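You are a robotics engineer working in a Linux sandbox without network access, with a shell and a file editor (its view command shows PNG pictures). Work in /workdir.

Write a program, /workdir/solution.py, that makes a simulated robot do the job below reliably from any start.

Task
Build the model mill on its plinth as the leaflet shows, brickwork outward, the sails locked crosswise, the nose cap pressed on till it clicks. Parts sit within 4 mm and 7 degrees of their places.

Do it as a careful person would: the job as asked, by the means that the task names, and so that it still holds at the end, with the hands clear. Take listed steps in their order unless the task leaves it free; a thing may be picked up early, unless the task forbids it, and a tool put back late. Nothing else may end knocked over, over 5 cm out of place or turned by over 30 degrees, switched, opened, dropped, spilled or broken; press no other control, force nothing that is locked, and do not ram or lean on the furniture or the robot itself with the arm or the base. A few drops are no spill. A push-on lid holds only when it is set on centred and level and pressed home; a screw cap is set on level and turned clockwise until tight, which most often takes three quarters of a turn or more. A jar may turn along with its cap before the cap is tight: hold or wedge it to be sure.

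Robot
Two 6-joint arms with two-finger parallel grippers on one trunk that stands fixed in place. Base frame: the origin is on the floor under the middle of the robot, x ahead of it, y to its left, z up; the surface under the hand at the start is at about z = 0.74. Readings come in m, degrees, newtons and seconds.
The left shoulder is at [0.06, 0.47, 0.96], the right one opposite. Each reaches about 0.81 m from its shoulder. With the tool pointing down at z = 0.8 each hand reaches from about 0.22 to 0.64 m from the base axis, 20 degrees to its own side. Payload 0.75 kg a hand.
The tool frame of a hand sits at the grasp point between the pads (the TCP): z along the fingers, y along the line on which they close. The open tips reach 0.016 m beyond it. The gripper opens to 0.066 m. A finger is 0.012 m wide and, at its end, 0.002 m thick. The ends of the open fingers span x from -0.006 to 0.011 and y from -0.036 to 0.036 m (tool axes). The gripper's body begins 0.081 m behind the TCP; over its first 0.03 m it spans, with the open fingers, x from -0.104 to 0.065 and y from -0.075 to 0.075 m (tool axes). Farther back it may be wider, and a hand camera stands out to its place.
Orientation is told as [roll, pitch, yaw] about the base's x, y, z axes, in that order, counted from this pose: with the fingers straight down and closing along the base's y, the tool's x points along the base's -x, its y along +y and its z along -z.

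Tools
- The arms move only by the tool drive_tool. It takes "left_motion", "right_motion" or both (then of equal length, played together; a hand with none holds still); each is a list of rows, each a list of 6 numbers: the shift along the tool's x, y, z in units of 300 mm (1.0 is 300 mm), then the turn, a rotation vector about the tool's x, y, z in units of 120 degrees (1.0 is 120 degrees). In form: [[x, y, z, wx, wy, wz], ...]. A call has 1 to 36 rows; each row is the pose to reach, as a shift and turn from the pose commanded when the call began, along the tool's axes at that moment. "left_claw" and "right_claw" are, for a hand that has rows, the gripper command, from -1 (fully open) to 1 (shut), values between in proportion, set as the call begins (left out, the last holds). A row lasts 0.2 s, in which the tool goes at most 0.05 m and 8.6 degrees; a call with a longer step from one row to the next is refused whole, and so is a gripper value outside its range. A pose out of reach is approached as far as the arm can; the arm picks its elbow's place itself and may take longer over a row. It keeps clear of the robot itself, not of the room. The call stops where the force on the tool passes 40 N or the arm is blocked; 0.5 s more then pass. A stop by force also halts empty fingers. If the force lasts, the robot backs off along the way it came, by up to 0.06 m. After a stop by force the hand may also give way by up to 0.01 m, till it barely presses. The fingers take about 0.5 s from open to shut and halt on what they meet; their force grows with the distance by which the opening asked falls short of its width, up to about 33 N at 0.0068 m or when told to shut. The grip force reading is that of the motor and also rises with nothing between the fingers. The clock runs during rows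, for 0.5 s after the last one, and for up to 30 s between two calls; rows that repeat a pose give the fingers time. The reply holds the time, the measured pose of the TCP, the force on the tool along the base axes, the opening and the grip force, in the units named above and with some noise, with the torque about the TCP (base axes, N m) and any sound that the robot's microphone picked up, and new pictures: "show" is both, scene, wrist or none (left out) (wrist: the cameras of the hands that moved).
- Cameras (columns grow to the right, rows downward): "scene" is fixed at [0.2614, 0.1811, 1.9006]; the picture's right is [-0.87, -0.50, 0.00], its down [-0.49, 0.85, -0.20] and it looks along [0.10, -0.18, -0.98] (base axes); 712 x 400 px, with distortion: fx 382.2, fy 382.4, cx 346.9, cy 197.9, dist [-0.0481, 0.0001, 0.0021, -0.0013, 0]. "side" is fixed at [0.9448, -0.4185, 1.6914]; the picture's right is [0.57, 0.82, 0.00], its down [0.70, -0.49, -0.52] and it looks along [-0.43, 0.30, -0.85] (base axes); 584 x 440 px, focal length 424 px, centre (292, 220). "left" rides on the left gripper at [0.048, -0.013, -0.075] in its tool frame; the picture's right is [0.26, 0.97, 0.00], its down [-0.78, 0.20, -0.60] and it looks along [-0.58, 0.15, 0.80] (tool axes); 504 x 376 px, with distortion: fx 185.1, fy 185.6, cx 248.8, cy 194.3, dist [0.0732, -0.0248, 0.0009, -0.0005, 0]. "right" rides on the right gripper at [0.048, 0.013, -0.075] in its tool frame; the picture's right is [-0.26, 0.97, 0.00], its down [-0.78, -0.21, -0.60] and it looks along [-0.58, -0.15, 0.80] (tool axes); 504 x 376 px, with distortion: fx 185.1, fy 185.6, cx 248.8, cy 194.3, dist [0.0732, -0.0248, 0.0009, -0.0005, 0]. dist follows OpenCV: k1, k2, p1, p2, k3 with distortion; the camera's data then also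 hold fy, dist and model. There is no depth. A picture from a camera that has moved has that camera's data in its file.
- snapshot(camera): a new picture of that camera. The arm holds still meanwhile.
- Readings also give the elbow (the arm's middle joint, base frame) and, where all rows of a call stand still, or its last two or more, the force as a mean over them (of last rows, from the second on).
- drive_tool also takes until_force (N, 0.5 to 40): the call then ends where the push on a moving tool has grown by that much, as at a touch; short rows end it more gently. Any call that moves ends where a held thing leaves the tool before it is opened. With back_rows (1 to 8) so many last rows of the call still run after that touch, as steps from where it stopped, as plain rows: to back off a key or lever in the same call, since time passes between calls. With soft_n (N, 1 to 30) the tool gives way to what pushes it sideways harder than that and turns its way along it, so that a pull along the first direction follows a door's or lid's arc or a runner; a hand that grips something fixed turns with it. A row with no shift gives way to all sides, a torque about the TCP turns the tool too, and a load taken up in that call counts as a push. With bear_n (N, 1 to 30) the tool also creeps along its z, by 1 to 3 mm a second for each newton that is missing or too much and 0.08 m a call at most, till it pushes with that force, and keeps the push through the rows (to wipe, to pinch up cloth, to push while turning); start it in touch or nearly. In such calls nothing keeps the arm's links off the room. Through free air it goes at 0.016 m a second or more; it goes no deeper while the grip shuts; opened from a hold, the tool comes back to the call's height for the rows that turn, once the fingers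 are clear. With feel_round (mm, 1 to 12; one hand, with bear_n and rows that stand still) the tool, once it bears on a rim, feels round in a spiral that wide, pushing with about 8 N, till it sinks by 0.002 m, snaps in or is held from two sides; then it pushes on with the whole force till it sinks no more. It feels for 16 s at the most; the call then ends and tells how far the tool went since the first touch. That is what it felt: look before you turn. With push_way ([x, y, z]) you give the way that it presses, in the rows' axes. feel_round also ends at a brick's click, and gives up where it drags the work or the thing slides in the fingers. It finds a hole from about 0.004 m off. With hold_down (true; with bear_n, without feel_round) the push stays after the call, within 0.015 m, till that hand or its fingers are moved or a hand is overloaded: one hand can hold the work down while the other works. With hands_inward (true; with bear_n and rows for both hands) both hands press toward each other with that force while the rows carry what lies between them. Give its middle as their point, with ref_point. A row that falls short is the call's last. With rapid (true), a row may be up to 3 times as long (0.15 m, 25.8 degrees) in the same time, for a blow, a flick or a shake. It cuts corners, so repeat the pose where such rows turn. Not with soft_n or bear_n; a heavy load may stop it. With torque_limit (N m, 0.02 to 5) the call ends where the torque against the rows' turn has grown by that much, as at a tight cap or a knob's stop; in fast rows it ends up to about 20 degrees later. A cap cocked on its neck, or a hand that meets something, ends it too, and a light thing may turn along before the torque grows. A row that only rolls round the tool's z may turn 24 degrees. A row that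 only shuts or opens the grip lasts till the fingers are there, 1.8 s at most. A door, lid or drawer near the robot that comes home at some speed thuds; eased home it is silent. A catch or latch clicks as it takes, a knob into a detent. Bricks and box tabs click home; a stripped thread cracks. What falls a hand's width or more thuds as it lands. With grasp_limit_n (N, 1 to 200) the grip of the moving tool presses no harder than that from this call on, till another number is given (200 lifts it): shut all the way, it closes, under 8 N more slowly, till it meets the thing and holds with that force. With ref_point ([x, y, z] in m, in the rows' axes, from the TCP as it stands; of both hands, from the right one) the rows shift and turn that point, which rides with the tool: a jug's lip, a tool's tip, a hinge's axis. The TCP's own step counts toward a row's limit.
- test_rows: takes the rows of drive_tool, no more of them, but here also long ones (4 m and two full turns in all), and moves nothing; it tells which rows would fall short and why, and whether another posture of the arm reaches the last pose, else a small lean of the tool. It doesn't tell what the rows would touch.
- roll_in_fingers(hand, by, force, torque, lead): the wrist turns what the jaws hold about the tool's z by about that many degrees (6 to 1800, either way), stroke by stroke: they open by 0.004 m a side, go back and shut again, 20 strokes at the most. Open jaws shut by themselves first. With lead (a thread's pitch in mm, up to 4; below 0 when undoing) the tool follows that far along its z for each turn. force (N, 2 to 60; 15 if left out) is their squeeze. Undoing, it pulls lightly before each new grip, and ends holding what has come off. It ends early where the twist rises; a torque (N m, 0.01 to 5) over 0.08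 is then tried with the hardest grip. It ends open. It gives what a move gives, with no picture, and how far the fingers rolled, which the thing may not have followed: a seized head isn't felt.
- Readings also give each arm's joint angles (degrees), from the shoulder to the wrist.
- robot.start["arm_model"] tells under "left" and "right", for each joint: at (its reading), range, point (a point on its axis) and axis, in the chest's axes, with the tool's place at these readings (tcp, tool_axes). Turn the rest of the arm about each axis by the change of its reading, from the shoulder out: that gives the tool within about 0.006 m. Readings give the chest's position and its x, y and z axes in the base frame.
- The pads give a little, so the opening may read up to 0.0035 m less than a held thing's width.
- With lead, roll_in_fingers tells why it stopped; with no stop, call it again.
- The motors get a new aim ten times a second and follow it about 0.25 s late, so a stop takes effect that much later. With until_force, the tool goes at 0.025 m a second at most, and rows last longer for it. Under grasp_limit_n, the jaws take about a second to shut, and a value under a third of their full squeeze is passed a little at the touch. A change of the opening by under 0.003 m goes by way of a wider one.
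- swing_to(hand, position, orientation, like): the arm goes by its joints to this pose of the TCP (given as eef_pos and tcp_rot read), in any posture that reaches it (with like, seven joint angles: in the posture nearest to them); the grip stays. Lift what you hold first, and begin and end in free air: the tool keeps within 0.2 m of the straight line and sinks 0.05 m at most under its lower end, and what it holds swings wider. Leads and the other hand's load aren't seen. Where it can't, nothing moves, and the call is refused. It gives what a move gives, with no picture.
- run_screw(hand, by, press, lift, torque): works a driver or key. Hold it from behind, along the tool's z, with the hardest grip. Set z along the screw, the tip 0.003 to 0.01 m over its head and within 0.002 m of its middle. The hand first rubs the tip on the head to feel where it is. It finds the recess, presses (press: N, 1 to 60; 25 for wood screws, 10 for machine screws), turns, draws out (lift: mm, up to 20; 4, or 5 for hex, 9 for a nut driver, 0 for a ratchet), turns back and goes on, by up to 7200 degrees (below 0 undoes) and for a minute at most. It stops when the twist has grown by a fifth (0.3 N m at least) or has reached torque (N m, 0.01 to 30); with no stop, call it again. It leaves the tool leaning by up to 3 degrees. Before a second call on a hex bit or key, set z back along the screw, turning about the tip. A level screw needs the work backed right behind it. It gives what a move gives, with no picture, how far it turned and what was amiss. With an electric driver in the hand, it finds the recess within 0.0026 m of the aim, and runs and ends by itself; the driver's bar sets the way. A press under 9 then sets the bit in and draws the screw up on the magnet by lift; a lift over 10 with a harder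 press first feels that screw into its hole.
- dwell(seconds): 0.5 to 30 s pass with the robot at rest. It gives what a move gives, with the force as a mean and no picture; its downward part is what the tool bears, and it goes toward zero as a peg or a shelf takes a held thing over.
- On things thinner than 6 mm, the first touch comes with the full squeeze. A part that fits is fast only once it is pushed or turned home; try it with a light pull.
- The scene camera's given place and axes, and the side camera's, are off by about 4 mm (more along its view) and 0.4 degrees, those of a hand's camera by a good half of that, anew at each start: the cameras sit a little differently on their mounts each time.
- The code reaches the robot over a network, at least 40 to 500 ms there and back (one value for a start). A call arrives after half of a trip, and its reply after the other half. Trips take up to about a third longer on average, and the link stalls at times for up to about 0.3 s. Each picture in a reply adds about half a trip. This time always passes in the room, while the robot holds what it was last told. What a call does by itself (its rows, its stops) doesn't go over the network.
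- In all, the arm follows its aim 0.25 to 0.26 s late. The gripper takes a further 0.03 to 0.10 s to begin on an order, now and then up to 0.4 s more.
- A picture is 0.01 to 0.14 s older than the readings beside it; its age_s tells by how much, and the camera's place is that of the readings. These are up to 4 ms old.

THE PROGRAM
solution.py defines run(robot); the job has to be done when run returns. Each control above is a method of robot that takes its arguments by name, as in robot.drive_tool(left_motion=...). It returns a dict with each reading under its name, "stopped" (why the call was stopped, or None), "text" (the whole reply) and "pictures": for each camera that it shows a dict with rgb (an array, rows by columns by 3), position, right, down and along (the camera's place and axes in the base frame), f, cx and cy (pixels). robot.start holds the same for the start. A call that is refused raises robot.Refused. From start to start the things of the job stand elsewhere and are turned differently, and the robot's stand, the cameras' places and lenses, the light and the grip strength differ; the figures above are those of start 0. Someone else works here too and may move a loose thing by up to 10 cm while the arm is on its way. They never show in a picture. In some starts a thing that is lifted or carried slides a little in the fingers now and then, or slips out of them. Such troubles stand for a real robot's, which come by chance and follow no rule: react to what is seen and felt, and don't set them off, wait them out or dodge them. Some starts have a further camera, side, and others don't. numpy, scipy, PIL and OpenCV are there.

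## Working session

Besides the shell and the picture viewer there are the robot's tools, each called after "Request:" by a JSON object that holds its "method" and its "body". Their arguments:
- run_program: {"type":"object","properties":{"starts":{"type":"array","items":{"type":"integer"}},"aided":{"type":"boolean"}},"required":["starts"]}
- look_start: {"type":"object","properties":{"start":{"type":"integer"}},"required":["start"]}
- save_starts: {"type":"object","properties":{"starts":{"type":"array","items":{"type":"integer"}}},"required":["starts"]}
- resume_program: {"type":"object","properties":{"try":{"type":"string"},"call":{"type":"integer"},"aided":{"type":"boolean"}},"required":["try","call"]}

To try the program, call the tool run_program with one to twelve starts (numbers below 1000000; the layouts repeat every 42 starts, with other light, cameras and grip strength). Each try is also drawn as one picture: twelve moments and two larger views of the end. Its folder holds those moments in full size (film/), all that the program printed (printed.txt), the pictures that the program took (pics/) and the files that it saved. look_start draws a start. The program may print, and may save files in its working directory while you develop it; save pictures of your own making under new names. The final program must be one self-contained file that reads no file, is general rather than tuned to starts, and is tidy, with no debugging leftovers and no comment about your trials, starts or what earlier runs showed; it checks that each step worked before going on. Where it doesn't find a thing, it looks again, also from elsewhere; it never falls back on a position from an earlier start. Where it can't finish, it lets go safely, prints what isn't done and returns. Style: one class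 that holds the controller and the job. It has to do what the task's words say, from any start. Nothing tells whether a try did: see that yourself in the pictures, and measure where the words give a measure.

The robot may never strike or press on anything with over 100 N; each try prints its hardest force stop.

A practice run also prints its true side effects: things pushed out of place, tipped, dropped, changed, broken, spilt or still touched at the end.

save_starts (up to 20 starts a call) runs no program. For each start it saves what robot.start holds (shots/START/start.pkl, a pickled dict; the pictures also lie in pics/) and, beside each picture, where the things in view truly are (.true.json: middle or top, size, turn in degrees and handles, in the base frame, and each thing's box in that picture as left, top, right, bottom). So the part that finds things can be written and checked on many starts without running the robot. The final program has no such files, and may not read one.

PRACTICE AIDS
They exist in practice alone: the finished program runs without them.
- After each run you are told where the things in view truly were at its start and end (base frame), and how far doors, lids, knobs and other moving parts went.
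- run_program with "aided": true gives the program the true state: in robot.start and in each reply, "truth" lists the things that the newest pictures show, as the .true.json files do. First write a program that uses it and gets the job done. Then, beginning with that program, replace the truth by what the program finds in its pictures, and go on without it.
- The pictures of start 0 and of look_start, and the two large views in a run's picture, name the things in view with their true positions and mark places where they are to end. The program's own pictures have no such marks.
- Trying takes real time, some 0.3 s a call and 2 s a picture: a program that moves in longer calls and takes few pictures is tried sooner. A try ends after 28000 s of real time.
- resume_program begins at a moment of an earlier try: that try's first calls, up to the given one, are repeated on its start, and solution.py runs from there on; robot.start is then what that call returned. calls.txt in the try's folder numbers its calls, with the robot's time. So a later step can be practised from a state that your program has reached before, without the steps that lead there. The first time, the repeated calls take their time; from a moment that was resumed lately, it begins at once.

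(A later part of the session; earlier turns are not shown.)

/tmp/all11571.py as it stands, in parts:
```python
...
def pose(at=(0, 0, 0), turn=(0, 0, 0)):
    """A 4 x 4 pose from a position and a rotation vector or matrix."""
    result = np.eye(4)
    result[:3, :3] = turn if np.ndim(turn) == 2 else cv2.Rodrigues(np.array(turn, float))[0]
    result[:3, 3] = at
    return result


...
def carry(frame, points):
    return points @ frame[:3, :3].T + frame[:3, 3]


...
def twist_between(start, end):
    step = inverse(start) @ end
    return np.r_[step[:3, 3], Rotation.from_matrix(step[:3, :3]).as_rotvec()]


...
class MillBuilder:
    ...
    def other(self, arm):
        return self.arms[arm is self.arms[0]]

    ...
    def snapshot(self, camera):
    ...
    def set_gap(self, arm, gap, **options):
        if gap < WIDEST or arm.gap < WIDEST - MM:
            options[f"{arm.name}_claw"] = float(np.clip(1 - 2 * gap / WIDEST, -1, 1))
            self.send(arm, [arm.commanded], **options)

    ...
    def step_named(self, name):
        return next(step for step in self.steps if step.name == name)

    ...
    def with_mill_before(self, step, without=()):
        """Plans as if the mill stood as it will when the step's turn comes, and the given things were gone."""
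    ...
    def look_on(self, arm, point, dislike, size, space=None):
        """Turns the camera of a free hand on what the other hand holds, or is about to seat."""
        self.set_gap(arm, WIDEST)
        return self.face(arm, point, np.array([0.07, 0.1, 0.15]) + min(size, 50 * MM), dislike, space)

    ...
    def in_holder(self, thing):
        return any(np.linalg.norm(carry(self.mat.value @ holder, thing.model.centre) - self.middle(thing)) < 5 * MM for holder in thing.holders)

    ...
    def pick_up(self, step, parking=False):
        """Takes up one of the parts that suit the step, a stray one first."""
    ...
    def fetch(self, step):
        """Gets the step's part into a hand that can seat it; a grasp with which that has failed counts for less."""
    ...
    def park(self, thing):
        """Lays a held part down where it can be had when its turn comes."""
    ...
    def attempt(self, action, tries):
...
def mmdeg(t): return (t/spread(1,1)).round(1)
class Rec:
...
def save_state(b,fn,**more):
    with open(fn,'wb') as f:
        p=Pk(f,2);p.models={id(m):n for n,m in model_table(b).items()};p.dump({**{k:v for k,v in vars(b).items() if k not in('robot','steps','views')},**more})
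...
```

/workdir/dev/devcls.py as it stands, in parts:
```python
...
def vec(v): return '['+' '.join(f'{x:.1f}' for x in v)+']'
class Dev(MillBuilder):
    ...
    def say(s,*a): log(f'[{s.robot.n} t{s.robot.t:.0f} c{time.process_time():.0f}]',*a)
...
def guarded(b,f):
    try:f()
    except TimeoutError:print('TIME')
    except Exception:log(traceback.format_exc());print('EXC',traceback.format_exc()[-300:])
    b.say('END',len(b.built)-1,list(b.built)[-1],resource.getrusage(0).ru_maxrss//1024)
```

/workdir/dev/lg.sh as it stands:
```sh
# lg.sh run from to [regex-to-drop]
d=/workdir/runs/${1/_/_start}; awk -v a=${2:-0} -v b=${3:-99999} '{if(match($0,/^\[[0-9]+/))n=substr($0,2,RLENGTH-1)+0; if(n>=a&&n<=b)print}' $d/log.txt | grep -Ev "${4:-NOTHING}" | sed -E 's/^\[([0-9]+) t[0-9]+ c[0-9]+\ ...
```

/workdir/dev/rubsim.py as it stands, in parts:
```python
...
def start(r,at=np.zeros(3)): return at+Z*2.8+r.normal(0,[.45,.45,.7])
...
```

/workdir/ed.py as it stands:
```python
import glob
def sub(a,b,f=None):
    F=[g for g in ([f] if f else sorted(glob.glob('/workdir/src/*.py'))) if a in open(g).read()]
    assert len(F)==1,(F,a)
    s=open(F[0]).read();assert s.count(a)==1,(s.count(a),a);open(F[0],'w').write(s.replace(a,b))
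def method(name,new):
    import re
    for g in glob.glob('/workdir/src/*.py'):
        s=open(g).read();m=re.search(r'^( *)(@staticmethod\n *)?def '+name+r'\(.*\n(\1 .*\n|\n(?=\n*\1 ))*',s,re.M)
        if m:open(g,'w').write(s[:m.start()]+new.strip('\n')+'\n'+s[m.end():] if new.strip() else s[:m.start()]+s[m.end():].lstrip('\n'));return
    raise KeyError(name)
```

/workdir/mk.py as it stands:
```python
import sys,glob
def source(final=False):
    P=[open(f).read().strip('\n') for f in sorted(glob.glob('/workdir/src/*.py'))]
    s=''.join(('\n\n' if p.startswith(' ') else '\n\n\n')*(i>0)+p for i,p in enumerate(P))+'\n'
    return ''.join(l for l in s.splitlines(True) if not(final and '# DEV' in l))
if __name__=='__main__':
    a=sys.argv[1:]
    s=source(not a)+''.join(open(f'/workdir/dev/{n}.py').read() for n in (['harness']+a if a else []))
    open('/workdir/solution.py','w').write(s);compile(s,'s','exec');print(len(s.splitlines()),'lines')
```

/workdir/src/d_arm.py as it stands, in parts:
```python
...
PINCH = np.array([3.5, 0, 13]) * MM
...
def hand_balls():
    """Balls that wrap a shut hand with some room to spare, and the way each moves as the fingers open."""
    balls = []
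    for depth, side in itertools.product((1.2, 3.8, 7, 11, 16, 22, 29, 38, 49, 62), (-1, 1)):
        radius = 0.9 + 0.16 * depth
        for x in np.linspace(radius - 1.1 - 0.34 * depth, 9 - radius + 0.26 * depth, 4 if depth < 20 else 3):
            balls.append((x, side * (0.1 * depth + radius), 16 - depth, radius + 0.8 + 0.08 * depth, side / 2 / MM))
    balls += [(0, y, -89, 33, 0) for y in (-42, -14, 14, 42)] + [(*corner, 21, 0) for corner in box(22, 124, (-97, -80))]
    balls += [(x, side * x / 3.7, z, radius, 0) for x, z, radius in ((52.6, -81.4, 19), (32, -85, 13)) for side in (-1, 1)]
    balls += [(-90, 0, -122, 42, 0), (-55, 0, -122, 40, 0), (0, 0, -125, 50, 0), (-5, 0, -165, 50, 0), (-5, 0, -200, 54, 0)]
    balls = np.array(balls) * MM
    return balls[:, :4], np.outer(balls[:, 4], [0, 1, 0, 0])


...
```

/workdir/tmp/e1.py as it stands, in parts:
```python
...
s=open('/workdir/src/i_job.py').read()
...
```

```bash
cd /workdir && python3 - <<'E'
from ed import *
sub("((52.6, -81.4, 19), (32, -85, 13))","((52.6, -81.4, 17.5), (32, -85, 13))")
E
cat > dev/exp_fan.py <<'E'
class Fan(Dev):
    def close_on(s,arm,t,tool,w,sq=200):
        first=s.in_holder(t)
        if first:sq=s.sq
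        super().close_on(arm,t,tool,w,sq);s.say('  closed',f'{arm.gap*1e3:.1f}','sq',sq,vec(mmdeg(twist_between(t.value@tool@pose(PINCH),arm.tool@pose(PINCH)))));s.snapshot(arm.camera)
        if first and not s.failures:
            p=carry(arm.tool,np.array([.03,0,-.04]))
            if s.look_on(s.other(arm),p,lambda w:8*(w[:,2]-.25)**2+3*(w@arm.tool[:3,2])**2,.03):s.snapshot(s.other(arm).camera);s.say('  sidepic')
    def rub(s,arm,*a,**k):
        super().rub(arm,*a,**k);s.say('  gap',f'{arm.gap*1e3:.1f}')
    def take_stock(s,arm,sl):
        s.set_gap(arm,0,grasp_limit_n=200);super().take_stock(arm,sl)
    def job(s):
        s.sq=(8,200)[int(s.robot.start['left_eef_pos'][0]*1e4)%2]
        s.attempt(s.survey,3);save_state(s,'state0000.pkl')
        st=s.step_named('fantail');t=s.parts[s.steps.index(st)]
        s.attempt(lambda:s.park(s.arms[0].load or s.arms[1].load or s.pick_up(st,parking=True)),3)
        with s.with_mill_before(st):s.attempt(lambda:s.fetch(st),3)
def run(robot):
    b=Fan(Rec(robot));guarded(b,b.job)
E
python3 mk.py devcls exp_fan
```

```text
2493 lines
```

Request:
{"method": "run_program", "body": {"starts": [22,27,37,110,12,74,117,45]}}

```text
start 22: the program ran to its end; ended at 244 s after 125 calls; force stops 0; side effects: tm fantail is still touched; picture: runs/024_start22/film.png
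truly, at the start (base frame, m): door wall middle [0.42, 0.265, 0.782], turned -30.0 degrees; window wall middle [0.42, 0.165, 0.782], turned -30.0 degrees; window wall middle [0.42, 0.215, 0.782], turned -30.0 degrees; window wall middle [0.42, 0.315, 0.782], turned -30.0 degrees; doorstep block middle [0.497, 0.398, 0.763], turned 11.0 degrees; gallery deck middle [0.701, 0.31, 0.767], turned -86.0 degrees; gallery railing middle [0.43, -0.255, 0.768], turned 0.0 degrees; gallery railing middle [0.43, -0.3, 0.768], turned 0.0 degrees; gallery railing middle [0.43, -0.345, 0.768], turned 0.0 degrees; gallery railing middle [0.43, -0.39, 0.768], turned 0.0 degrees; wide storey middle [0.525, 0.258, 0.778], turned 82.0 degrees; medium storey middle [0.371, -0.076, 0.778], turned 82.0 degrees; narrow storey middle [0.567, 0.128, 0.778], turned 165.0 degrees; mill head middle [0.559, -0.15, 0.767], turned -90.0 degrees; mill roof middle [0.66, 0.06, 0.771], turned 0.0 degrees; mill fantail middle [0.66, -0.045, 0.775], turned -90.0 degrees
truly, at the end (base frame, m): door wall middle [0.42, 0.265, 0.782], turned -30.0 degrees; window wall middle [0.42, 0.165, 0.782], turned -30.0 degrees; window wall middle [0.42, 0.215, 0.782], turned -30.0 degrees; window wall middle [0.42, 0.315, 0.782], turned -30.0 degrees; doorstep block middle [0.497, 0.398, 0.763], turned 11.0 degrees; gallery deck middle [0.701, 0.31, 0.767], turned -87.0 degrees; gallery railing middle [0.43, -0.255, 0.768], turned 0.0 degrees; gallery railing middle [0.43, -0.3, 0.768], turned 0.0 degrees; gallery railing middle [0.43, -0.345, 0.768], turned 0.0 degrees; gallery railing middle [0.43, -0.39, 0.768], turned 0.0 degrees; wide storey middle [0.525, 0.258, 0.778], turned 82.0 degrees; medium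 storey middle [0.371, -0.076, 0.778], turned 82.0 degrees; narrow storey middle [0.567, 0.128, 0.778], turned 165.0 degrees; mill head middle [0.559, -0.15, 0.767], turned -90.0 degrees; mill roof middle [0.66, 0.06, 0.771], turned 0.0 degrees; mill fantail middle [0.404, -0.122, 0.784], turned -77.0 degrees

start 27: the program ran to its end; ended at 243 s after 116 calls; force stops 0; side effects: tm fantail is still touched; picture: runs/024_start27/film.png
truly, at the start (base frame, m): door wall middle [0.42, 0.365, 0.782], turned -30.0 degrees; window wall middle [0.42, 0.265, 0.782], turned -30.0 degrees; window wall middle [0.42, 0.315, 0.782], turned -30.0 degrees; window wall middle [0.42, 0.415, 0.782], turned -30.0 degrees; doorstep block middle [0.415, 0.541, 0.752], turned 127.0 degrees; gallery deck middle [0.591, 0.491, 0.768], turned 91.0 degrees; gallery railing middle [0.43, -0.155, 0.768], turned 0.0 degrees; gallery railing middle [0.43, -0.2, 0.768], turned 0.0 degrees; gallery railing middle [0.43, -0.245, 0.768], turned 0.0 degrees; gallery railing middle [0.43, -0.29, 0.768], turned 0.0 degrees; wide storey middle [0.578, 0.351, 0.778], turned 104.0 degrees; medium storey middle [0.395, -0.019, 0.778], turned 8.0 degrees; narrow storey middle [0.662, 0.251, 0.778], turned -134.0 degrees; mill head middle [0.559, -0.05, 0.767], turned -90.0 degrees; mill roof middle [0.66, 0.16, 0.771], turned 0.0 degrees; mill fantail middle [0.66, 0.055, 0.775], turned -90.0 degrees
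truly, at the end (base frame, m): door wall middle [0.42, 0.365, 0.782], turned -30.0 degrees; window wall middle [0.42, 0.265, 0.782], turned -30.0 degrees; window wall middle [0.42, 0.315, 0.782], turned -30.0 degrees; window wall middle [0.42, 0.415, 0.782], turned -30.0 degrees; doorstep block middle [0.415, 0.541, 0.752], turned 127.0 degrees; gallery deck middle [0.591, 0.491, 0.768], turned 91.0 degrees; gallery railing middle [0.43, -0.155, 0.768], turned 0.0 degrees; gallery railing middle [0.43, -0.2, 0.768], turned 0.0 degrees; gallery railing middle [0.43, -0.245, 0.768], turned 0.0 degrees; gallery railing middle [0.43, -0.29, 0.768], turned 0.0 degrees; wide storey middle [0.578, 0.351, 0.778], turned 104.0 degrees; medium storey middle [0.395, -0.019, 0.778], turned 8.0 degrees; narrow storey middle [0.662, 0.251, 0.778], turned -134.0 degrees; mill head middle [0.559, -0.05, 0.767], turned -90.0 degrees; mill roof middle [0.66, 0.16, 0.771], turned 0.0 degrees; mill fantail middle [0.397, 0.196, 0.785], turned 114.0 degrees

start 37: the program ran to its end; ended at 317 s after 138 calls; force stops 0; side effects: tm fantail is still touched; picture: runs/024_start37/film.png
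truly, at the start (base frame, m): door wall middle [0.42, 0.265, 0.782], turned -30.0 degrees; window wall middle [0.42, 0.165, 0.782], turned -30.0 degrees; window wall middle [0.42, 0.215, 0.782], turned -30.0 degrees; window wall middle [0.42, 0.315, 0.782], turned -30.0 degrees; doorstep block middle [0.373, 0.451, 0.752], turned 22.0 degrees; gallery deck middle [0.596, 0.341, 0.768], turned 66.0 degrees; gallery railing middle [0.43, -0.255, 0.768], turned 0.0 degrees; gallery railing middle [0.43, -0.3, 0.768], turned 0.0 degrees; gallery railing middle [0.43, -0.345, 0.768], turned 0.0 degrees; gallery railing middle [0.43, -0.39, 0.768], turned 0.0 degrees; wide storey middle [0.585, 0.145, 0.778], turned -139.0 degrees; medium storey middle [0.417, -0.089, 0.778], turned -11.0 degrees; narrow storey middle [0.495, 0.179, 0.778], turned -16.0 degrees; mill head middle [0.559, -0.15, 0.767], turned -90.0 degrees; mill roof middle [0.653, 0.015, 0.771], turned -83.0 degrees; mill fantail middle [0.66, -0.045, 0.775], turned -90.0 degrees
truly, at the end (base frame, m): door wall middle [0.42, 0.265, 0.782], turned -30.0 degrees; window wall middle [0.42, 0.165, 0.782], turned -30.0 degrees; window wall middle [0.42, 0.215, 0.782], turned -30.0 degrees; window wall middle [0.42, 0.315, 0.782], turned -30.0 degrees; doorstep block middle [0.373, 0.451, 0.752], turned 22.0 degrees; gallery deck middle [0.596, 0.341, 0.768], turned 66.0 degrees; gallery railing middle [0.43, -0.255, 0.768], turned 0.0 degrees; gallery railing middle [0.43, -0.3, 0.768], turned 0.0 degrees; gallery railing middle [0.43, -0.345, 0.768], turned 0.0 degrees; gallery railing middle [0.43, -0.39, 0.768], turned 0.0 degrees; wide storey middle [0.585, 0.145, 0.778], turned -139.0 degrees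; medium storey middle [0.417, -0.089, 0.778], turned -11.0 degrees; narrow storey middle [0.495, 0.179, 0.778], turned -16.0 degrees; mill head middle [0.559, -0.15, 0.767], turned -90.0 degrees; mill roof middle [0.653, 0.015, 0.771], turned -83.0 degrees; mill fantail middle [0.41, 0.093, 0.783], turned 167.0 degrees

start 110: the program ran to its end; ended at 254 s after 136 calls; force stops 0; side effects: tm fantail is still touched; picture: runs/024_start110/film.png
truly, at the start (base frame, m): door wall middle [0.42, 0.265, 0.782], turned -30.0 degrees; window wall middle [0.42, 0.165, 0.782], turned -30.0 degrees; window wall middle [0.42, 0.215, 0.782], turned -30.0 degrees; window wall middle [0.42, 0.315, 0.782], turned -30.0 degrees; doorstep block middle [0.363, 0.443, 0.752], turned 51.0 degrees; gallery deck middle [0.645, 0.314, 0.768], turned 98.0 degrees; gallery railing middle [0.43, -0.255, 0.768], turned 0.0 degrees; gallery railing middle [0.43, -0.3, 0.768], turned 0.0 degrees; gallery railing middle [0.43, -0.345, 0.768], turned 0.0 degrees; gallery railing middle [0.43, -0.39, 0.768], turned 0.0 degrees; wide storey middle [0.616, 0.159, 0.778], turned 89.0 degrees; medium storey middle [0.485, -0.211, 0.778], turned 175.0 degrees; narrow storey middle [0.405, -0.065, 0.778], turned 81.0 degrees; mill head middle [0.559, -0.15, 0.767], turned -90.0 degrees; mill roof middle [0.66, 0.06, 0.771], turned 0.0 degrees; mill fantail middle [0.66, -0.045, 0.775], turned -90.0 degrees
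truly, at the end (base frame, m): door wall middle [0.42, 0.265, 0.782], turned -30.0 degrees; window wall middle [0.42, 0.165, 0.782], turned -30.0 degrees; window wall middle [0.42, 0.215, 0.782], turned -30.0 degrees; window wall middle [0.42, 0.315, 0.782], turned -30.0 degrees; doorstep block middle [0.363, 0.443, 0.752], turned 51.0 degrees; gallery deck middle [0.645, 0.314, 0.768], turned 98.0 degrees; gallery railing middle [0.43, -0.255, 0.768], turned 0.0 degrees; gallery railing middle [0.43, -0.3, 0.768], turned 0.0 degrees; gallery railing middle [0.43, -0.345, 0.768], turned 0.0 degrees; gallery railing middle [0.43, -0.39, 0.768], turned 0.0 degrees; wide storey middle [0.616, 0.159, 0.778], turned 89.0 degrees; medium storey middle [0.485, -0.211, 0.778], turned 175.0 degrees; narrow storey middle [0.405, -0.065, 0.778], turned 81.0 degrees; mill head middle [0.559, -0.15, 0.767], turned -90.0 degrees; mill roof middle [0.66, 0.06, 0.771], turned 0.0 degrees; mill fantail middle [0.392, -0.199, 0.784], turned 95.0 degrees

start 12: the program ran to its end; ended at 226 s after 121 calls; force stops 0; side effects: tm fantail is still touched; picture: runs/024_start12/film.png
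truly, at the start (base frame, m): door wall middle [0.42, 0.265, 0.782], turned -30.0 degrees; window wall middle [0.42, 0.165, 0.782], turned -30.0 degrees; window wall middle [0.42, 0.215, 0.782], turned -30.0 degrees; window wall middle [0.42, 0.315, 0.782], turned -30.0 degrees; doorstep block middle [0.443, 0.445, 0.754], turned -126.0 degrees; gallery deck middle [0.682, 0.317, 0.768], turned 124.0 degrees; gallery railing middle [0.43, -0.255, 0.768], turned 0.0 degrees; gallery railing middle [0.43, -0.3, 0.768], turned 0.0 degrees; gallery railing middle [0.43, -0.345, 0.768], turned 0.0 degrees; gallery railing middle [0.43, -0.39, 0.768], turned 0.0 degrees; wide storey middle [0.566, 0.132, 0.778], turned 139.0 degrees; medium storey middle [0.431, -0.189, 0.778], turned 25.0 degrees; narrow storey middle [0.389, 0.102, 0.778], turned 110.0 degrees; mill head middle [0.559, -0.15, 0.767], turned -90.0 degrees; mill roof middle [0.382, -0.034, 0.77], turned 177.0 degrees; mill fantail middle [0.66, -0.045, 0.775], turned -90.0 degrees
truly, at the end (base frame, m): door wall middle [0.42, 0.265, 0.782], turned -30.0 degrees; window wall middle [0.42, 0.165, 0.782], turned -30.0 degrees; window wall middle [0.42, 0.215, 0.782], turned -30.0 degrees; window wall middle [0.42, 0.315, 0.782], turned -30.0 degrees; doorstep block middle [0.443, 0.445, 0.754], turned -126.0 degrees; gallery deck middle [0.682, 0.317, 0.768], turned 124.0 degrees; gallery railing middle [0.43, -0.255, 0.768], turned 0.0 degrees; gallery railing middle [0.43, -0.3, 0.768], turned 0.0 degrees; gallery railing middle [0.43, -0.345, 0.768], turned 0.0 degrees; gallery railing middle [0.43, -0.39, 0.768], turned 0.0 degrees; wide storey middle [0.566, 0.132, 0.778], turned 139.0 degrees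; medium storey middle [0.431, -0.189, 0.778], turned 25.0 degrees; narrow storey middle [0.389, 0.102, 0.778], turned 110.0 degrees; mill head middle [0.559, -0.15, 0.767], turned -90.0 degrees; mill roof middle [0.382, -0.034, 0.77], turned 177.0 degrees; mill fantail middle [0.603, -0.28, 0.783], turned -132.0 degrees

start 74: the program ran to its end; ended at 301 s after 137 calls; force stops 0; side effects: tm fantail is still touched; picture: runs/024_start74/film.png
truly, at the start (base frame, m): door wall middle [0.42, 0.265, 0.782], turned -30.0 degrees; window wall middle [0.42, 0.165, 0.782], turned -30.0 degrees; window wall middle [0.42, 0.215, 0.782], turned -30.0 degrees; window wall middle [0.42, 0.315, 0.782], turned -30.0 degrees; doorstep block middle [0.56, 0.427, 0.752], turned 131.0 degrees; gallery deck middle [0.6, 0.295, 0.768], turned -90.0 degrees; gallery railing middle [0.43, -0.255, 0.768], turned 0.0 degrees; gallery railing middle [0.43, -0.3, 0.768], turned 0.0 degrees; gallery railing middle [0.43, -0.345, 0.768], turned 0.0 degrees; gallery railing middle [0.43, -0.39, 0.768], turned 0.0 degrees; wide storey middle [0.625, 0.143, 0.778], turned 1.0 degrees; medium storey middle [0.363, -0.024, 0.778], turned -3.0 degrees; narrow storey middle [0.554, 0.188, 0.778], turned 99.0 degrees; mill head middle [0.559, -0.15, 0.767], turned -90.0 degrees; mill roof middle [0.711, 0.247, 0.759], turned -94.0 degrees; mill fantail middle [0.66, -0.045, 0.775], turned -90.0 degrees
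truly, at the end (base frame, m): door wall middle [0.42, 0.265, 0.782], turned -30.0 degrees; window wall middle [0.42, 0.165, 0.782], turned -30.0 degrees; window wall middle [0.42, 0.215, 0.782], turned -30.0 degrees; window wall middle [0.42, 0.315, 0.782], turned -30.0 degrees; doorstep block middle [0.56, 0.427, 0.752], turned 131.0 degrees; gallery deck middle [0.6, 0.295, 0.768], turned -90.0 degrees; gallery railing middle [0.43, -0.255, 0.768], turned 0.0 degrees; gallery railing middle [0.43, -0.3, 0.768], turned 0.0 degrees; gallery railing middle [0.43, -0.345, 0.768], turned 0.0 degrees; gallery railing middle [0.43, -0.39, 0.768], turned 0.0 degrees; wide storey middle [0.625, 0.143, 0.778], turned 1.0 degrees; medium storey middle [0.363, -0.024, 0.778], turned -3.0 degrees; narrow storey middle [0.554, 0.188, 0.778], turned 99.0 degrees; mill head middle [0.559, -0.15, 0.767], turned -90.0 degrees; mill roof middle [0.711, 0.247, 0.759], turned -94.0 degrees; mill fantail middle [0.397, -0.207, 0.784], turned 53.0 degrees

start 117: the program ran to its end; ended at 280 s after 123 calls; force stops 0; side effects: tm fantail is still touched; picture: runs/024_start117/film.png
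truly, at the start (base frame, m): door wall middle [0.42, 0.365, 0.782], turned -30.0 degrees; window wall middle [0.42, 0.265, 0.782], turned -30.0 degrees; window wall middle [0.42, 0.315, 0.782], turned -30.0 degrees; window wall middle [0.42, 0.415, 0.782], turned -30.0 degrees; doorstep block middle [0.343, 0.469, 0.752], turned 2.0 degrees; gallery deck middle [0.655, 0.45, 0.768], turned 37.0 degrees; gallery railing middle [0.43, -0.155, 0.768], turned 0.0 degrees; gallery railing middle [0.43, -0.2, 0.768], turned 0.0 degrees; gallery railing middle [0.43, -0.245, 0.768], turned 0.0 degrees; gallery railing middle [0.43, -0.29, 0.768], turned 0.0 degrees; wide storey middle [0.513, 0.539, 0.774], turned -99.0 degrees; medium storey middle [0.392, -0.035, 0.778], turned -49.0 degrees; narrow storey middle [0.529, 0.279, 0.778], turned -35.0 degrees; mill head middle [0.559, -0.05, 0.767], turned -90.0 degrees; mill roof middle [0.66, 0.16, 0.771], turned 0.0 degrees; mill fantail middle [0.66, 0.055, 0.775], turned -90.0 degrees
truly, at the end (base frame, m): door wall middle [0.42, 0.365, 0.782], turned -30.0 degrees; window wall middle [0.42, 0.265, 0.782], turned -30.0 degrees; window wall middle [0.42, 0.315, 0.782], turned -30.0 degrees; window wall middle [0.42, 0.415, 0.782], turned -30.0 degrees; doorstep block middle [0.343, 0.469, 0.752], turned 2.0 degrees; gallery deck middle [0.655, 0.45, 0.768], turned 37.0 degrees; gallery railing middle [0.43, -0.155, 0.768], turned 0.0 degrees; gallery railing middle [0.43, -0.2, 0.768], turned 0.0 degrees; gallery railing middle [0.43, -0.245, 0.768], turned 0.0 degrees; gallery railing middle [0.43, -0.29, 0.768], turned 0.0 degrees; wide storey middle [0.513, 0.539, 0.774], turned -99.0 degrees; medium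 storey middle [0.392, -0.035, 0.778], turned -49.0 degrees; narrow storey middle [0.529, 0.279, 0.778], turned -35.0 degrees; mill head middle [0.559, -0.05, 0.767], turned -90.0 degrees; mill roof middle [0.66, 0.16, 0.771], turned 0.0 degrees; mill fantail middle [0.392, 0.105, 0.783], turned 80.0 degrees

start 45: the program ran to its end; ended at 207 s after 117 calls; force stops 0; side effects: tm fantail is still touched; picture: runs/024_start45/film.png
truly, at the start (base frame, m): door wall middle [0.37, 0.315, 0.782], turned -30.0 degrees; window wall middle [0.37, 0.215, 0.782], turned -30.0 degrees; window wall middle [0.37, 0.265, 0.782], turned -30.0 degrees; window wall middle [0.37, 0.365, 0.782], turned -30.0 degrees; doorstep block middle [0.445, 0.328, 0.763], turned 10.0 degrees; gallery deck middle [0.397, 0.524, 0.758], turned 8.0 degrees; gallery railing middle [0.38, -0.205, 0.768], turned 0.0 degrees; gallery railing middle [0.38, -0.25, 0.768], turned 0.0 degrees; gallery railing middle [0.38, -0.295, 0.768], turned 0.0 degrees; gallery railing middle [0.38, -0.34, 0.768], turned 0.0 degrees; wide storey middle [0.669, 0.323, 0.774], turned -72.0 degrees; medium storey middle [0.35, -0.096, 0.778], turned 61.0 degrees; narrow storey middle [0.472, 0.237, 0.778], turned -70.0 degrees; mill head middle [0.509, -0.1, 0.767], turned -90.0 degrees; mill roof middle [0.347, 0.067, 0.77], turned 19.0 degrees; mill fantail middle [0.61, 0.005, 0.775], turned -90.0 degrees
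truly, at the end (base frame, m): door wall middle [0.37, 0.315, 0.782], turned -30.0 degrees; window wall middle [0.37, 0.215, 0.782], turned -30.0 degrees; window wall middle [0.37, 0.265, 0.782], turned -30.0 degrees; window wall middle [0.37, 0.365, 0.782], turned -30.0 degrees; doorstep block middle [0.445, 0.328, 0.763], turned 10.0 degrees; gallery deck middle [0.397, 0.524, 0.758], turned 8.0 degrees; gallery railing middle [0.38, -0.205, 0.768], turned 0.0 degrees; gallery railing middle [0.38, -0.25, 0.768], turned 0.0 degrees; gallery railing middle [0.38, -0.295, 0.768], turned 0.0 degrees; gallery railing middle [0.38, -0.34, 0.768], turned 0.0 degrees; wide storey middle [0.669, 0.323, 0.774], turned -72.0 degrees; medium storey middle [0.35, -0.096, 0.778], turned 61.0 degrees; narrow storey middle [0.472, 0.237, 0.778], turned -70.0 degrees; mill head middle [0.509, -0.1, 0.767], turned -90.0 degrees; mill roof middle [0.347, 0.067, 0.77], turned 19.0 degrees; mill fantail middle [0.558, -0.227, 0.784], turned -121.0 degrees
```

```bash
cd /workdir; for s in 22 27 37 110 12 74 117 45; do echo "=== $s"; bash dev/lg.sh 024_$s 60 300 'look|SURVEY|^[0-9]* gap|END' | cut -c1-130; done
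```

```text
=== 22
71 take right fantail cost 19.6 w 40 slant 0 at [0 0 18.5] dir [.5 -.5 -.7]
85 closed 39 sq 8 [-.5 .9 .2 0 -.6 -.1]
89 sidepic
90 gap 38.7
90 drawn 0 [-.13  .23 13.43]
93 took gap 39 38.1 [.6 .1 1.1 -2.5 -1 1.4]
93 change lay [-128.2 -124.7 7.2] up [-.1 1 .2]
105 inspect fantail .74 [.5 -.7 -1.3 1.2 3.9 -.1] at [-121.5 -118.6 3.2] up [-.1 1 .1]
105 take right fantail cost 10.7 w 40 slant 0 at [0 0 18.5] dir [0 -1 0]
121 closed 38.6 sq 200 [.9 -1.8 -1.2 .4 .1 .1]
125 took gap 38.6 38.3 [1.2 .1 .5 1.6 4.5 -.5]
=== 27
70 take left fantail cost 18.7 w 40 slant 0 at [0 0 18.5] dir [-.5 -.5 -.7]
80 closed 37.9 sq 8 [1 1.2 -.6 -.3 .1 -.2]
84 sidepic
85 gap 36.2
85 drawn 0 [-1.3  -1.51 11.87]
88 took gap 37.9 36 [-.8 -.1 -2.1 -3.6 1.1 .4]
88 change lay [-117.9 107.1 4.3] up [.1 1 .1]
102 inspect fantail .79 [-.1 .1 -.1 .1 -.2 0] at [-128.6 101 2.2] up [0 1 0]
102 take left fantail cost 10.4 w 40 slant 0 at [.2 1.9 19] dir [-.1 -1 -.2]
112 closed 38.5 sq 200 [.1 .4 -.9 -.2 -.1 .1]
116 took gap 38.5 38.5 [-.3 -.2 1 1.9 -.9 1.2]
=== 37
74 inspect doorstep .54 [0 0 0 0 0 0] at [160.6 -278 -6.5] up [-.4 -.9 .3]
74 search doorstep
80 found .75 [-152.4 456.3 1.5] up [0 0 1]
85 inspect doorstep .77 [0 0 -.1 0 0 -.1] at [-152 456.5 .9] up [0 0 1]
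85 take right fantail cost 20.7 w 40 slant 0 at [0 0 18.5] dir [.4 -.6 -.7]
96 closed 37.6 sq 200 [-1.1 .6 -.3 -.1 -.2 -.1]
101 sidepic
102 gap 36
102 drawn 0 [-2.5   1.59  5.77]
103 gap 36
103 drawn .7 [ .64  1.86 18.06]
106 took gap 37.6 36 [-3.4 -.6 -3.4 -6.3 1.8 7.8]
106 change lay [-111.6 113.2 6.5] up [-.2 .9 .3]
120 inspect fantail .70 [0 -.2 1 2 .5 -.1] at [-114.9 98.2 2] up [0 1 0]
120 take left fantail cost 13.2 w 40 slant 0 at [-.2 1.9 18] dir [.1 -1 .2]
134 closed 38.6 sq 200 [1.9 .4 -1.2 .1 .4 0]
138 took gap 38.6 38.6 [1.4 -.1 -.5 -.9 -.1 0]
=== 110
71 take right fantail cost 21.3 w 40 slant 0 at [0 0 18.5] dir [.4 -.6 -.7]
85 closed 37.3 sq 8 [-4.2 3 -2.5 -.3 -.3 .5]
89 sidepic
90 gap 37.1
90 drawn 0 [-2.45  .31  7.63]
91 gap 36.6
91 drawn .7 [ .52 -.28 12.03]
94 took gap 37.3 35.8 [-5 -.8 -3.9 -7 -.8 7.8]
94 change lay [-116.1 -184.6 5.8] up [-.1 1 .1]
107 inspect fantail .68 [1.1 -.3 -.4 -.4 -1.2 -2.4] at [-130.7 -183.4 2.3] up [.1 1 0]
107 take right fantail cost 27.3 w 40 slant 0 at [.9 3.9 16.4] dir [-.2 -.9 .5]
116 took gap .2 .2 
116 TROUBLE the fingers missed the fantail pick_up/take/take/close_on/close_on
123 inspect fantail .69 [9.8 -1.2 4.5 -.4 3.8 -2.4] at [-134.1 -194.7 2.2] up [0 1 0]
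123 take right fantail cost 14.4 w 40 slant 0 at [.1 2 18.3] dir [-.1 -1 .1]
132 closed 38.5 sq 200 [.1 .5 -.8 0 -.1 .1]
136 took gap 38.5 38.5 [0 .3 .2 -.9 .1 .3]
=== 12
70 take right fantail cost 21.3 w 40 slant 0 at [0 0 18.5] dir [.4 -.6 -.7]
79 closed 37.9 sq 8 [-3.1 1.2 -1.1 0 -.4 0]
83 sidepic
84 gap 36.9
84 drawn 0 [-2.29  .97  8.79]
85 gap 36.5
85 drawn .7 [ 3.62 -.96 16.47]
88 took gap 37.9 35.7 [-5.2 -1.1 -4.2 -5.4 -.1 7]
88 change lay [70.7 -265.1 5.8] up [-.1 1 .1]
100 inspect fantail .68 [.6 .2 -.6 .3 -.2 .2] at [81.8 -277 2.4] up [0 1 -.1]
100 take right fantail cost 12.8 w 40 slant 0 at [.2 1.9 18] dir [-.1 -1 .2]
117 closed 38.1 sq 200 [.4 .1 -2.3 0 0 .3]
121 took gap 38.1 38.1 [.8 .3 2.2 -5.8 1.8 2.3]
=== 74
69 search doorstep
74 found .77 [36.6 432.4 .9] up [0 0 1]
81 inspect doorstep .81 [-.2 0 -.1 0 0 0] at [35.4 433.1 .9] up [0 0 1]
81 search wide storey
87 found .80 [100.4 148.1 27.4] up [0 0 1]
92 inspect wide storey .81 [.1 -.3 -.2 -.1 0 .1] at [100.2 147.9 27.5] up [0 0 1]
92 take right fantail cost 20.2 w 40 slant 0 at [0 0 18.5] dir [.5 -.5 -.7]
103 closed 38.8 sq 8 [.6 .5 .2 0 .1 .5]
106 sidepic
107 gap 36.6
107 drawn 0 [-1.58  .16  8.28]
108 gap 36.6
108 drawn .7 [ .4  -1.93 15.39]
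111 took gap 38.8 35.9 [1.1 -.4 -2 2.2 2.4 1.8]
111 change lay [-120.1 -209.3 4.8] up [-.1 1 .1]
125 inspect fantail .71 [.7 -.8 -2.5 -5.4 .4 -3.4] at [-128.4 -203.5 2.9] up [-.1 1 0]
125 take right fantail cost 12.9 w 40 slant 0 at [.1 2 18.3] dir [-.1 -1 .1]
133 closed 38.6 sq 200 [.5 -.7 -1 -.3 .3 -.1]
137 took gap 38.6 38.6 [0 .1 -1.2 -2.1 2.9 0]
=== 117
70 take left fantail cost 20.5 w 40 slant 0 at [0 0 18.5] dir [-.5 -.5 -.7]
84 closed 36.9 sq 200 [2.4 2.1 -1.1 -.5 .3 -.2]
88 sidepic
89 gap 36.4
89 drawn 0 [-1.38 -1.33 11.5 ]
92 took gap 36.9 36.4 [1.7 2.1 -3.1 -4.2 -2.7 4.2]
92 change lay [-116.1 10.1 7] up [.1 1 .1]
105 inspect fantail .70 [0 .4 -.1 .2 -.3 0] at [-132.8 11.4 2.5] up [0 1 0]
105 take left fantail cost 9.1 w 37 slant 0 at [0 1.8 19.8] dir [0 -.9 -.4]
119 closed 35.9 sq 200 [1.3 .6 -1.1 0 .1 -.2]
123 took gap 35.9 35.9 [.9 -.1 .3 0 -.1 -.4]
=== 45
69 take right fantail cost 17 w 40 slant 9 at [1.5 -1.5 16.2] dir [.5 -.5 -.7]
79 closed 38 sq 200 [4.9 -.6 -1.2 -.1 .3 .2]
83 sidepic
84 gap 38
84 drawn 0 [ .12 -.2  13.62]
87 took gap 38 37.9 [3.2 .2 -.1 -2.2 1.3 -2.9]
87 change lay [68.9 -268.3 8.3] up [-.2 .9 .3]
99 inspect fantail .76 [.4 -.4 -1 -3.5 1 -2.5] at [79.8 -273.5 2.4] up [0 1 .1]
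99 take right fantail cost 10.1 w 40 slant 0 at [-.2 1.9 19] dir [.1 -1 -.2]
113 closed 38.4 sq 200 [1.2 -2 -1.7 .5 .3 .1]
117 took gap 38.4 38.4 [.9 .1 -.5 1 .5 0]
```

```bash
cd /workdir && for a in "110 89" "12 83" "37 101" "45 83" "22 89" "117 88"; do set -- $a; python3 dev/show.py 024_$1 $2:100,10,300,200,1.65; cp tmp/a.png tmp/a_$1.png; done; python3 -c "
import cv2,numpy as np
I=[cv2.imread(f'tmp/a_{n}.png') for n in (110,12,37,45,22,117)]
cv2.imwrite('tmp/a.png',np.vstack([np.hstack(I[:3]),np.hstack(I[3:])]))"; python3 dev/calls.py 024_110 74 86; python3 dev/calls.py 024_45 73 80; cat src/f_motion.py | sed -n 36,224p
```

```text
74 drive r 9 t143 640.9 -69.3 810.2 J 34.3 58.5 53.9 2.7 22.6 41.6 F 0.4 0.1 -0.2 g53.1 
75 snap right
76 drive r 4 t145 651.5 -63.2 794.7 J 34.4 64.0 45.4 1.2 26.4 43.5 F -7.7 -4.5 1.4 g53.1 
77 snap right
78 drive r 4 t146 662.8 -54.6 785.9 J 34.7 70.3 34.4 -0.8 31.0 45.5 F -3.7 -3.0 1.5 g53.1 
79 drive r 3 t148 662.8 -55.0 783.2 J 34.6 70.4 34.9 -0.1 30.4 45.1 F -3.0 -1.6 0.0 g53.1 
80 snap right
81 drive r 3 t149 663.8 -55.3 784.5 J 34.6 70.6 33.9 -0.7 31.3 45.8 F -9.3 -5.7 1.5 g53.1 
82 drive r 3 t150 664.1 -54.7 787.2 J 34.6 70.6 33.5 -0.4 31.6 45.5 F -2.0 -2.5 1.7 g53.1 
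83 drive r 3 t152 664.9 -54.2 787.8 J 34.6 70.6 33.6 -0.4 31.3 45.8 F -2.4 -0.8 1.3 g53.1 
84 drive r 3 t153 664.0 -55.6 786.0 J 34.6 70.7 33.3 -0.8 32.1 45.8 F -8.3 -4.9 1.5 g53.1 
85 drive r 1 t154 665.2 -55.6 787.2 J 34.5 70.7 33.5 -0.3 31.5 46.0 F -4.7 -3.1 1.7 g37.3 
86 snap right
73 snap right
74 drive r 4 t144 593.9 -7.0 798.3 J 40.4 60.8 51.0 4.5 24.8 -135.9 F 2.9 1.8 -0.4 g53.3 
75 snap right
76 drive r 4 t146 602.5 2.1 786.7 J 40.5 65.9 42.8 3.9 28.0 -135.4 F -4.0 -4.2 0.6 g53.3 
77 drive r 3 t147 602.2 2.2 784.9 J 40.6 65.9 43.4 3.9 27.2 -135.3 F 1.5 0.6 -0.9 g53.3 
78 snap right
79 drive r 1 t149 604.8 1.1 788.4 J 40.4 65.7 43.0 3.5 27.5 -134.9 F 6.9 5.2 0.4 g38.0 
80 snap right
        return np.minimum(self.clearance(balls, [arm.load], enough), least_gap(balls, self.arm_balls(other, other.joints, other.gap)))

    def send(self, arm, aims, **options):
        """Plays commanded poses as rows."""
        poses = [arm.commanded]
        for aim in aims:
            start, (distance, angle) = poses[-1], apart(poses[-1], aim)
            count = int(max(distance / 0.048, angle / (8.3 * DEG))) + 1
            poses += [nudged(start, twist_between(start, aim) * (k + 1) / count) for k in range(count)]
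        poses = poses[1:]
        while poses:
            rows = [twist_between(arm.commanded, aim) / spread(300, 120) for aim in poses[:36]]
            rows = list(itertools.takewhile(lambda row: np.abs(row).max() < 1, rows))
            reply = self.robot.drive_tool(**{f"{arm.name}_motion": np.array(rows).tolist()}, **options)
            arm.commanded, poses = poses[len(rows) - 1], poses[len(rows):]
            self.check_move(reply, [arm])

    def check_move(self, reply, arms):
        """Takes the readings, and makes sure that the move ran to its end and nothing was lost on the way."""
        self.note(reply)
        mishap = reply["stopped"] or "out of reach" in reply["text"] and "a pose was out of reach"
        for arm in arms if mishap else ():
            arm.commanded, arm.lost_aim = arm.reading if reply["stopped"] else self.aim_for(arm, arm.joints), True
        for arm, thing in [(arm, arm.load) for arm in arms if arm.load and arm.gap < EMPTY_GAP]:
            self.hand_to(thing, None)
            thing.known, mishap = False, f"the {thing.name} left the {arm.name} hand"
        if mishap:
            raise Trouble(mishap)

    @staticmethod
    def aim_for(arm, posture, way=0, force=np.zeros(3)):
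        """The pose to command for a posture: it makes up for the droop, leads each joint by its friction
        the way it is to turn, and adds what presses the tool with the given force."""
        frames = joint_frames(arm.shoulder, posture)
        torques = weight_torques(frames)
        friction = np.array([0.25, 0.22 + 0.077 * abs(torques[1]), 0.48, 0.15, 0.15, 0.3]) * DEG
        pressing = GIVE * (force @ frames[-1][:3, :3] @ tool_rates(frames)[:3])
        aim = posture - DROOP * torques + friction * way + pressing + arm.bias
        return joint_frames(arm.shoulder, np.minimum(aim, FARTHEST_AIM))[-1]

    def follow(self, arm, postures, forces=np.zeros(3)):
        """Goes through the postures, pushing with the given forces, and comes to rest in the last."""
        if not np.isfinite(postures).all():
            raise Trouble(f"the {arm.name} arm does not reach that far")
        ways = np.clip(np.diff(postures, axis=0, prepend=[arm.joints]) / (0.04 * DEG), -1, 1)
        aims = [self.aim_for(arm, *row) for row in zip(postures, ways, np.broadcast_to(forces, (len(ways), 3)))]
        self.send(arm, aims + [aims[-1], self.aim_for(arm, postures[-1])])

    def glide(self, arm, goal, step=15 * MM):
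        """Moves the tool in a straight line."""
        (distance, angle), twist = apart(arm.tool, goal), twist_between(arm.tool, goal)
        count = int(max(distance / step, angle / (5 * DEG))) + 1
        self.follow(arm, self.postures(arm, np.array([nudged(arm.tool, twist * (k + 1) / count) for k in range(count)])))

    def rub(self, arm, tools, axis, vigour, pull=np.zeros(3)):
        """Goes through the poses, swaying to and fro across the axis."""
        sideways, outward, _ = frames_of(0 * Z, tools[0, :3, 3] - arm.shoulder, axis)[:3, :3].T
        waves = np.sin(np.outer(np.arange(len(tools)), (1, 1.6)) + self.random.uniform(0, 2 * np.pi, 2))
        waves[-1] = 0
        ways = vigour * waves @ [outward, sideways]
        self.follow(arm, self.postures(arm, shifted(tools, 1.6 * MM * ways)), 0.7 * ways + pull)

    def settle(self, arm, goal, within, lenient=np.zeros(3)):
        """Brings the tool to a pose through free air, learning by how much each joint misses its aim.
        A miss counts less along the lenient direction."""
        for _ in range(4):
            miss = carry(goal, PINCH) - carry(arm.tool, PINCH)
            if np.linalg.norm(miss - 0.7 * lenient * (miss @ lenient)) < within and apart(arm.tool, goal)[1] < within / 0.05:
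                break
            self.glide(arm, goal)
            arm.bias = np.clip(arm.bias + 0.2 * (self.postures(arm, goal) - arm.joints), -DEG, DEG)

    def regain_aim(self, arm):
        """Rows count from the commanded pose, which a stop leaves unsure; a swing to the spot sets it anew."""
        aim = self.aim_for(arm, arm.joints)
        turn = Rotation.from_matrix(aim[:3, :3] @ POINTING_DOWN).as_euler("xyz", degrees=True)
        try:
            self.note(self.robot.swing_to(hand=arm.name, position=aim[:3, 3].tolist(), orientation=turn.tolist()))
            arm.commanded, arm.lost_aim = aim, False
        except self.robot.Refused:
            arm.lost_aim = True

    def set_gap(self, arm, gap, **options):
        if gap < WIDEST or arm.gap < WIDEST - MM:
            options[f"{arm.name}_claw"] = float(np.clip(1 - 2 * gap / WIDEST, -1, 1))
            self.send(arm, [arm.commanded], **options)

    @staticmethod
    def path_through(corners, step, turn):
        """Postures along straight lines between postures, so close that the tool shifts and turns by no more than given."""
        path = []
        for start, end in zip(corners, corners[1:]):
            tools = joint_frames(0, np.linspace(start, end, 5))[-1]
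            count = int(4 * np.max([np.divide(apart(a, b), (step, turn)) for a, b in zip(tools, tools[1:])])) + 1
            path += list(np.linspace(start, end, max(count, int(np.abs(end - start).max() / (2 * turn)) + 1) + 1)[1:])

    def detours(self, arm, paths):
        """Ways to prolong one of the paths: raising the arm, drawing the hand back, then whatever chance offers."""
        def raised(posture, degrees):
            return posture - np.eye(6)[1] * degrees * DEG

        def drawn(posture, shift):
            return joints_for(0, joint_frames(0, posture)[-1] @ pose(shift))

        yield from ((paths[0], raised(paths[0][0], degrees)) for degrees in (4, 12))
        yield paths[0], drawn(paths[0][0], -Z * 45 * MM)
        yield paths[-1], raised(paths[-1][-1], 15)
        while True:
            path = paths[self.random.integers(len(paths))]
            yield path, np.r_[arm.home[:3], path[-1][3:]]
            yield path, drawn(path[-1], self.random.normal(-15 * Z, 30) * MM)
            yield path, raised(path[-1], 5) + self.random.normal(0, [6, 6, 12, 12, 15, 25]) * DEG

    def route(self, arm, goal):
        """Corners of a free path to a posture, or None; near its ends it may be as close to things as they are."""
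        ends = np.array([arm.joints, goal])
        places, rooms = joint_frames(0, ends)[-1][:, :3, 3], self.arm_clearance(arm, ends)
        rooms = np.minimum(rooms - 2 * MM, 0.55 * rooms)

        def is_free(*corners):
            path = self.path_through(corners, 8 * MM, 4 * DEG)
            ramps = rooms + 0.15 * np.linalg.norm(joint_frames(0, path)[-1][:, None, :3, 3] - places, axis=2)
            return (self.arm_clearance(arm, path) > np.minimum(ramps.min(1), 12 * MM)).all()

        if is_free(*ends):
            return list(ends)
        trees = [[[end]] for end in ends]
        growths = [self.detours(arm, tree) for tree in trees]
        for side in (0, 1) * 80:
            path, via = next(growths[side])
            via = np.clip(via, LOWEST, HIGHEST)
            if np.isfinite(via).all() and is_free(path[-1], via):
                trees[side].append(path + [via])
                for mate in trees[1 - side][-3:]:
                    if is_free(via, mate[-1]):
                        return (path + [via] + mate[::-1])[::1 - 2 * side]
        return None

    def travel(self, arm, goal, may_ask=True):
        """Goes to a posture on a free path; the other arm may be asked to make way."""
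        other = self.other(arm)
        if not np.isfinite(goal).all():
            raise Trouble(f"the {arm.name} arm does not reach that far")
        room = least_gap(self.arm_balls(arm, goal, arm.gap), self.arm_balls(other, other.joints, other.gap))
        corners = room > 0 and self.route(arm, goal)
        if not corners and may_ask and not other.load:
            self.go_home(other)
            corners = self.route(arm, goal)
        if not corners:
            raise Trouble(f"the {arm.name} arm has no free way")
        self.take_route(arm, corners)

    def take_route(self, arm, corners):
        path = np.vstack([arm.joints, self.path_through(corners, 28 * MM if arm.load else 38 * MM, 7 * DEG)])
        self.follow(arm, np.vstack([path[:2].mean(0), path[1:-1], 0.3 * path[-2] + 0.7 * path[-1], path[-1]]))
        arm.bias = arm.bias * 0.6
        if arm.load:
            self.unsettle(arm.load, spread(0.6, 1.5))
        if arm.lost_aim and self.arm_clearance(arm, arm.joints) > 10 * MM:
            self.regain_aim(arm)

    def go_home(self, arm):
        if np.abs(arm.joints - arm.home)[:3].max() > 5 * DEG:
            self.travel(arm, np.r_[arm.home[:5], np.clip(arm.joints[5], -1.5, 1.5)], may_ask=False)

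    def face(self, arm, point, distances, dislike, clear_of=None):
        """Points the hand's camera at a point; `dislike` prices the directions from there to the camera."""
        slopes, bearings, rolls, distances = (grid.ravel()[:, None] for grid in np.meshgrid(
            np.arange(5, 90, 16) * DEG, np.arange(0, 360, 20) * DEG, np.arange(0, 360, 45) * DEG, distances))
        level = np.cos(bearings) * X + np.sin(bearings) * Y
        back, across = np.cos(slopes) * level + np.sin(slopes) * Z, np.cross(Z, level)
        tools = frames_of(point + back * distances, across * np.cos(rolls) + np.cross(back, across) * np.sin(rolls), -back)
        tools = shifted(tools, tools[:, :3, 0] * (0.25 * distances - 25 * MM))
        postures, eyes = self.postures(arm, tools), (tools @ arm.camera.value)[:, :3, 3]
        costs = posture_cost(postures) + np.abs(postures - arm.joints) @ EFFORT + dislike(unit(eyes - point)) + 15 * distances[:, 0]
        order = np.argsort(costs + self.failures * self.random.random(len(costs)))[:np.isfinite(costs).sum()]
        for batch in np.array_split(order, len(order) // 60 + 1)[:12] if len(order) else ():
            fine = self.arm_clearance(arm, postures[batch]) > 12 * MM
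            if clear_of is not None:
                fine &= least_gap(self.arm_balls(arm, postures[batch], arm.gap), clear_of) > 20 * MM
            for k in batch[fine][:8]:
                near = [point + unit(eyes[k] - point) * 25 * MM]
                hidden = any(hides(thing.model, thing.value, eyes[k], np.array(near))[0] for thing in self.things() if not thing.holder)
                corners = not hidden and self.route(arm, postures[k])
                if corners:
                    self.take_route(arm, corners)
                    return True
        return False
```

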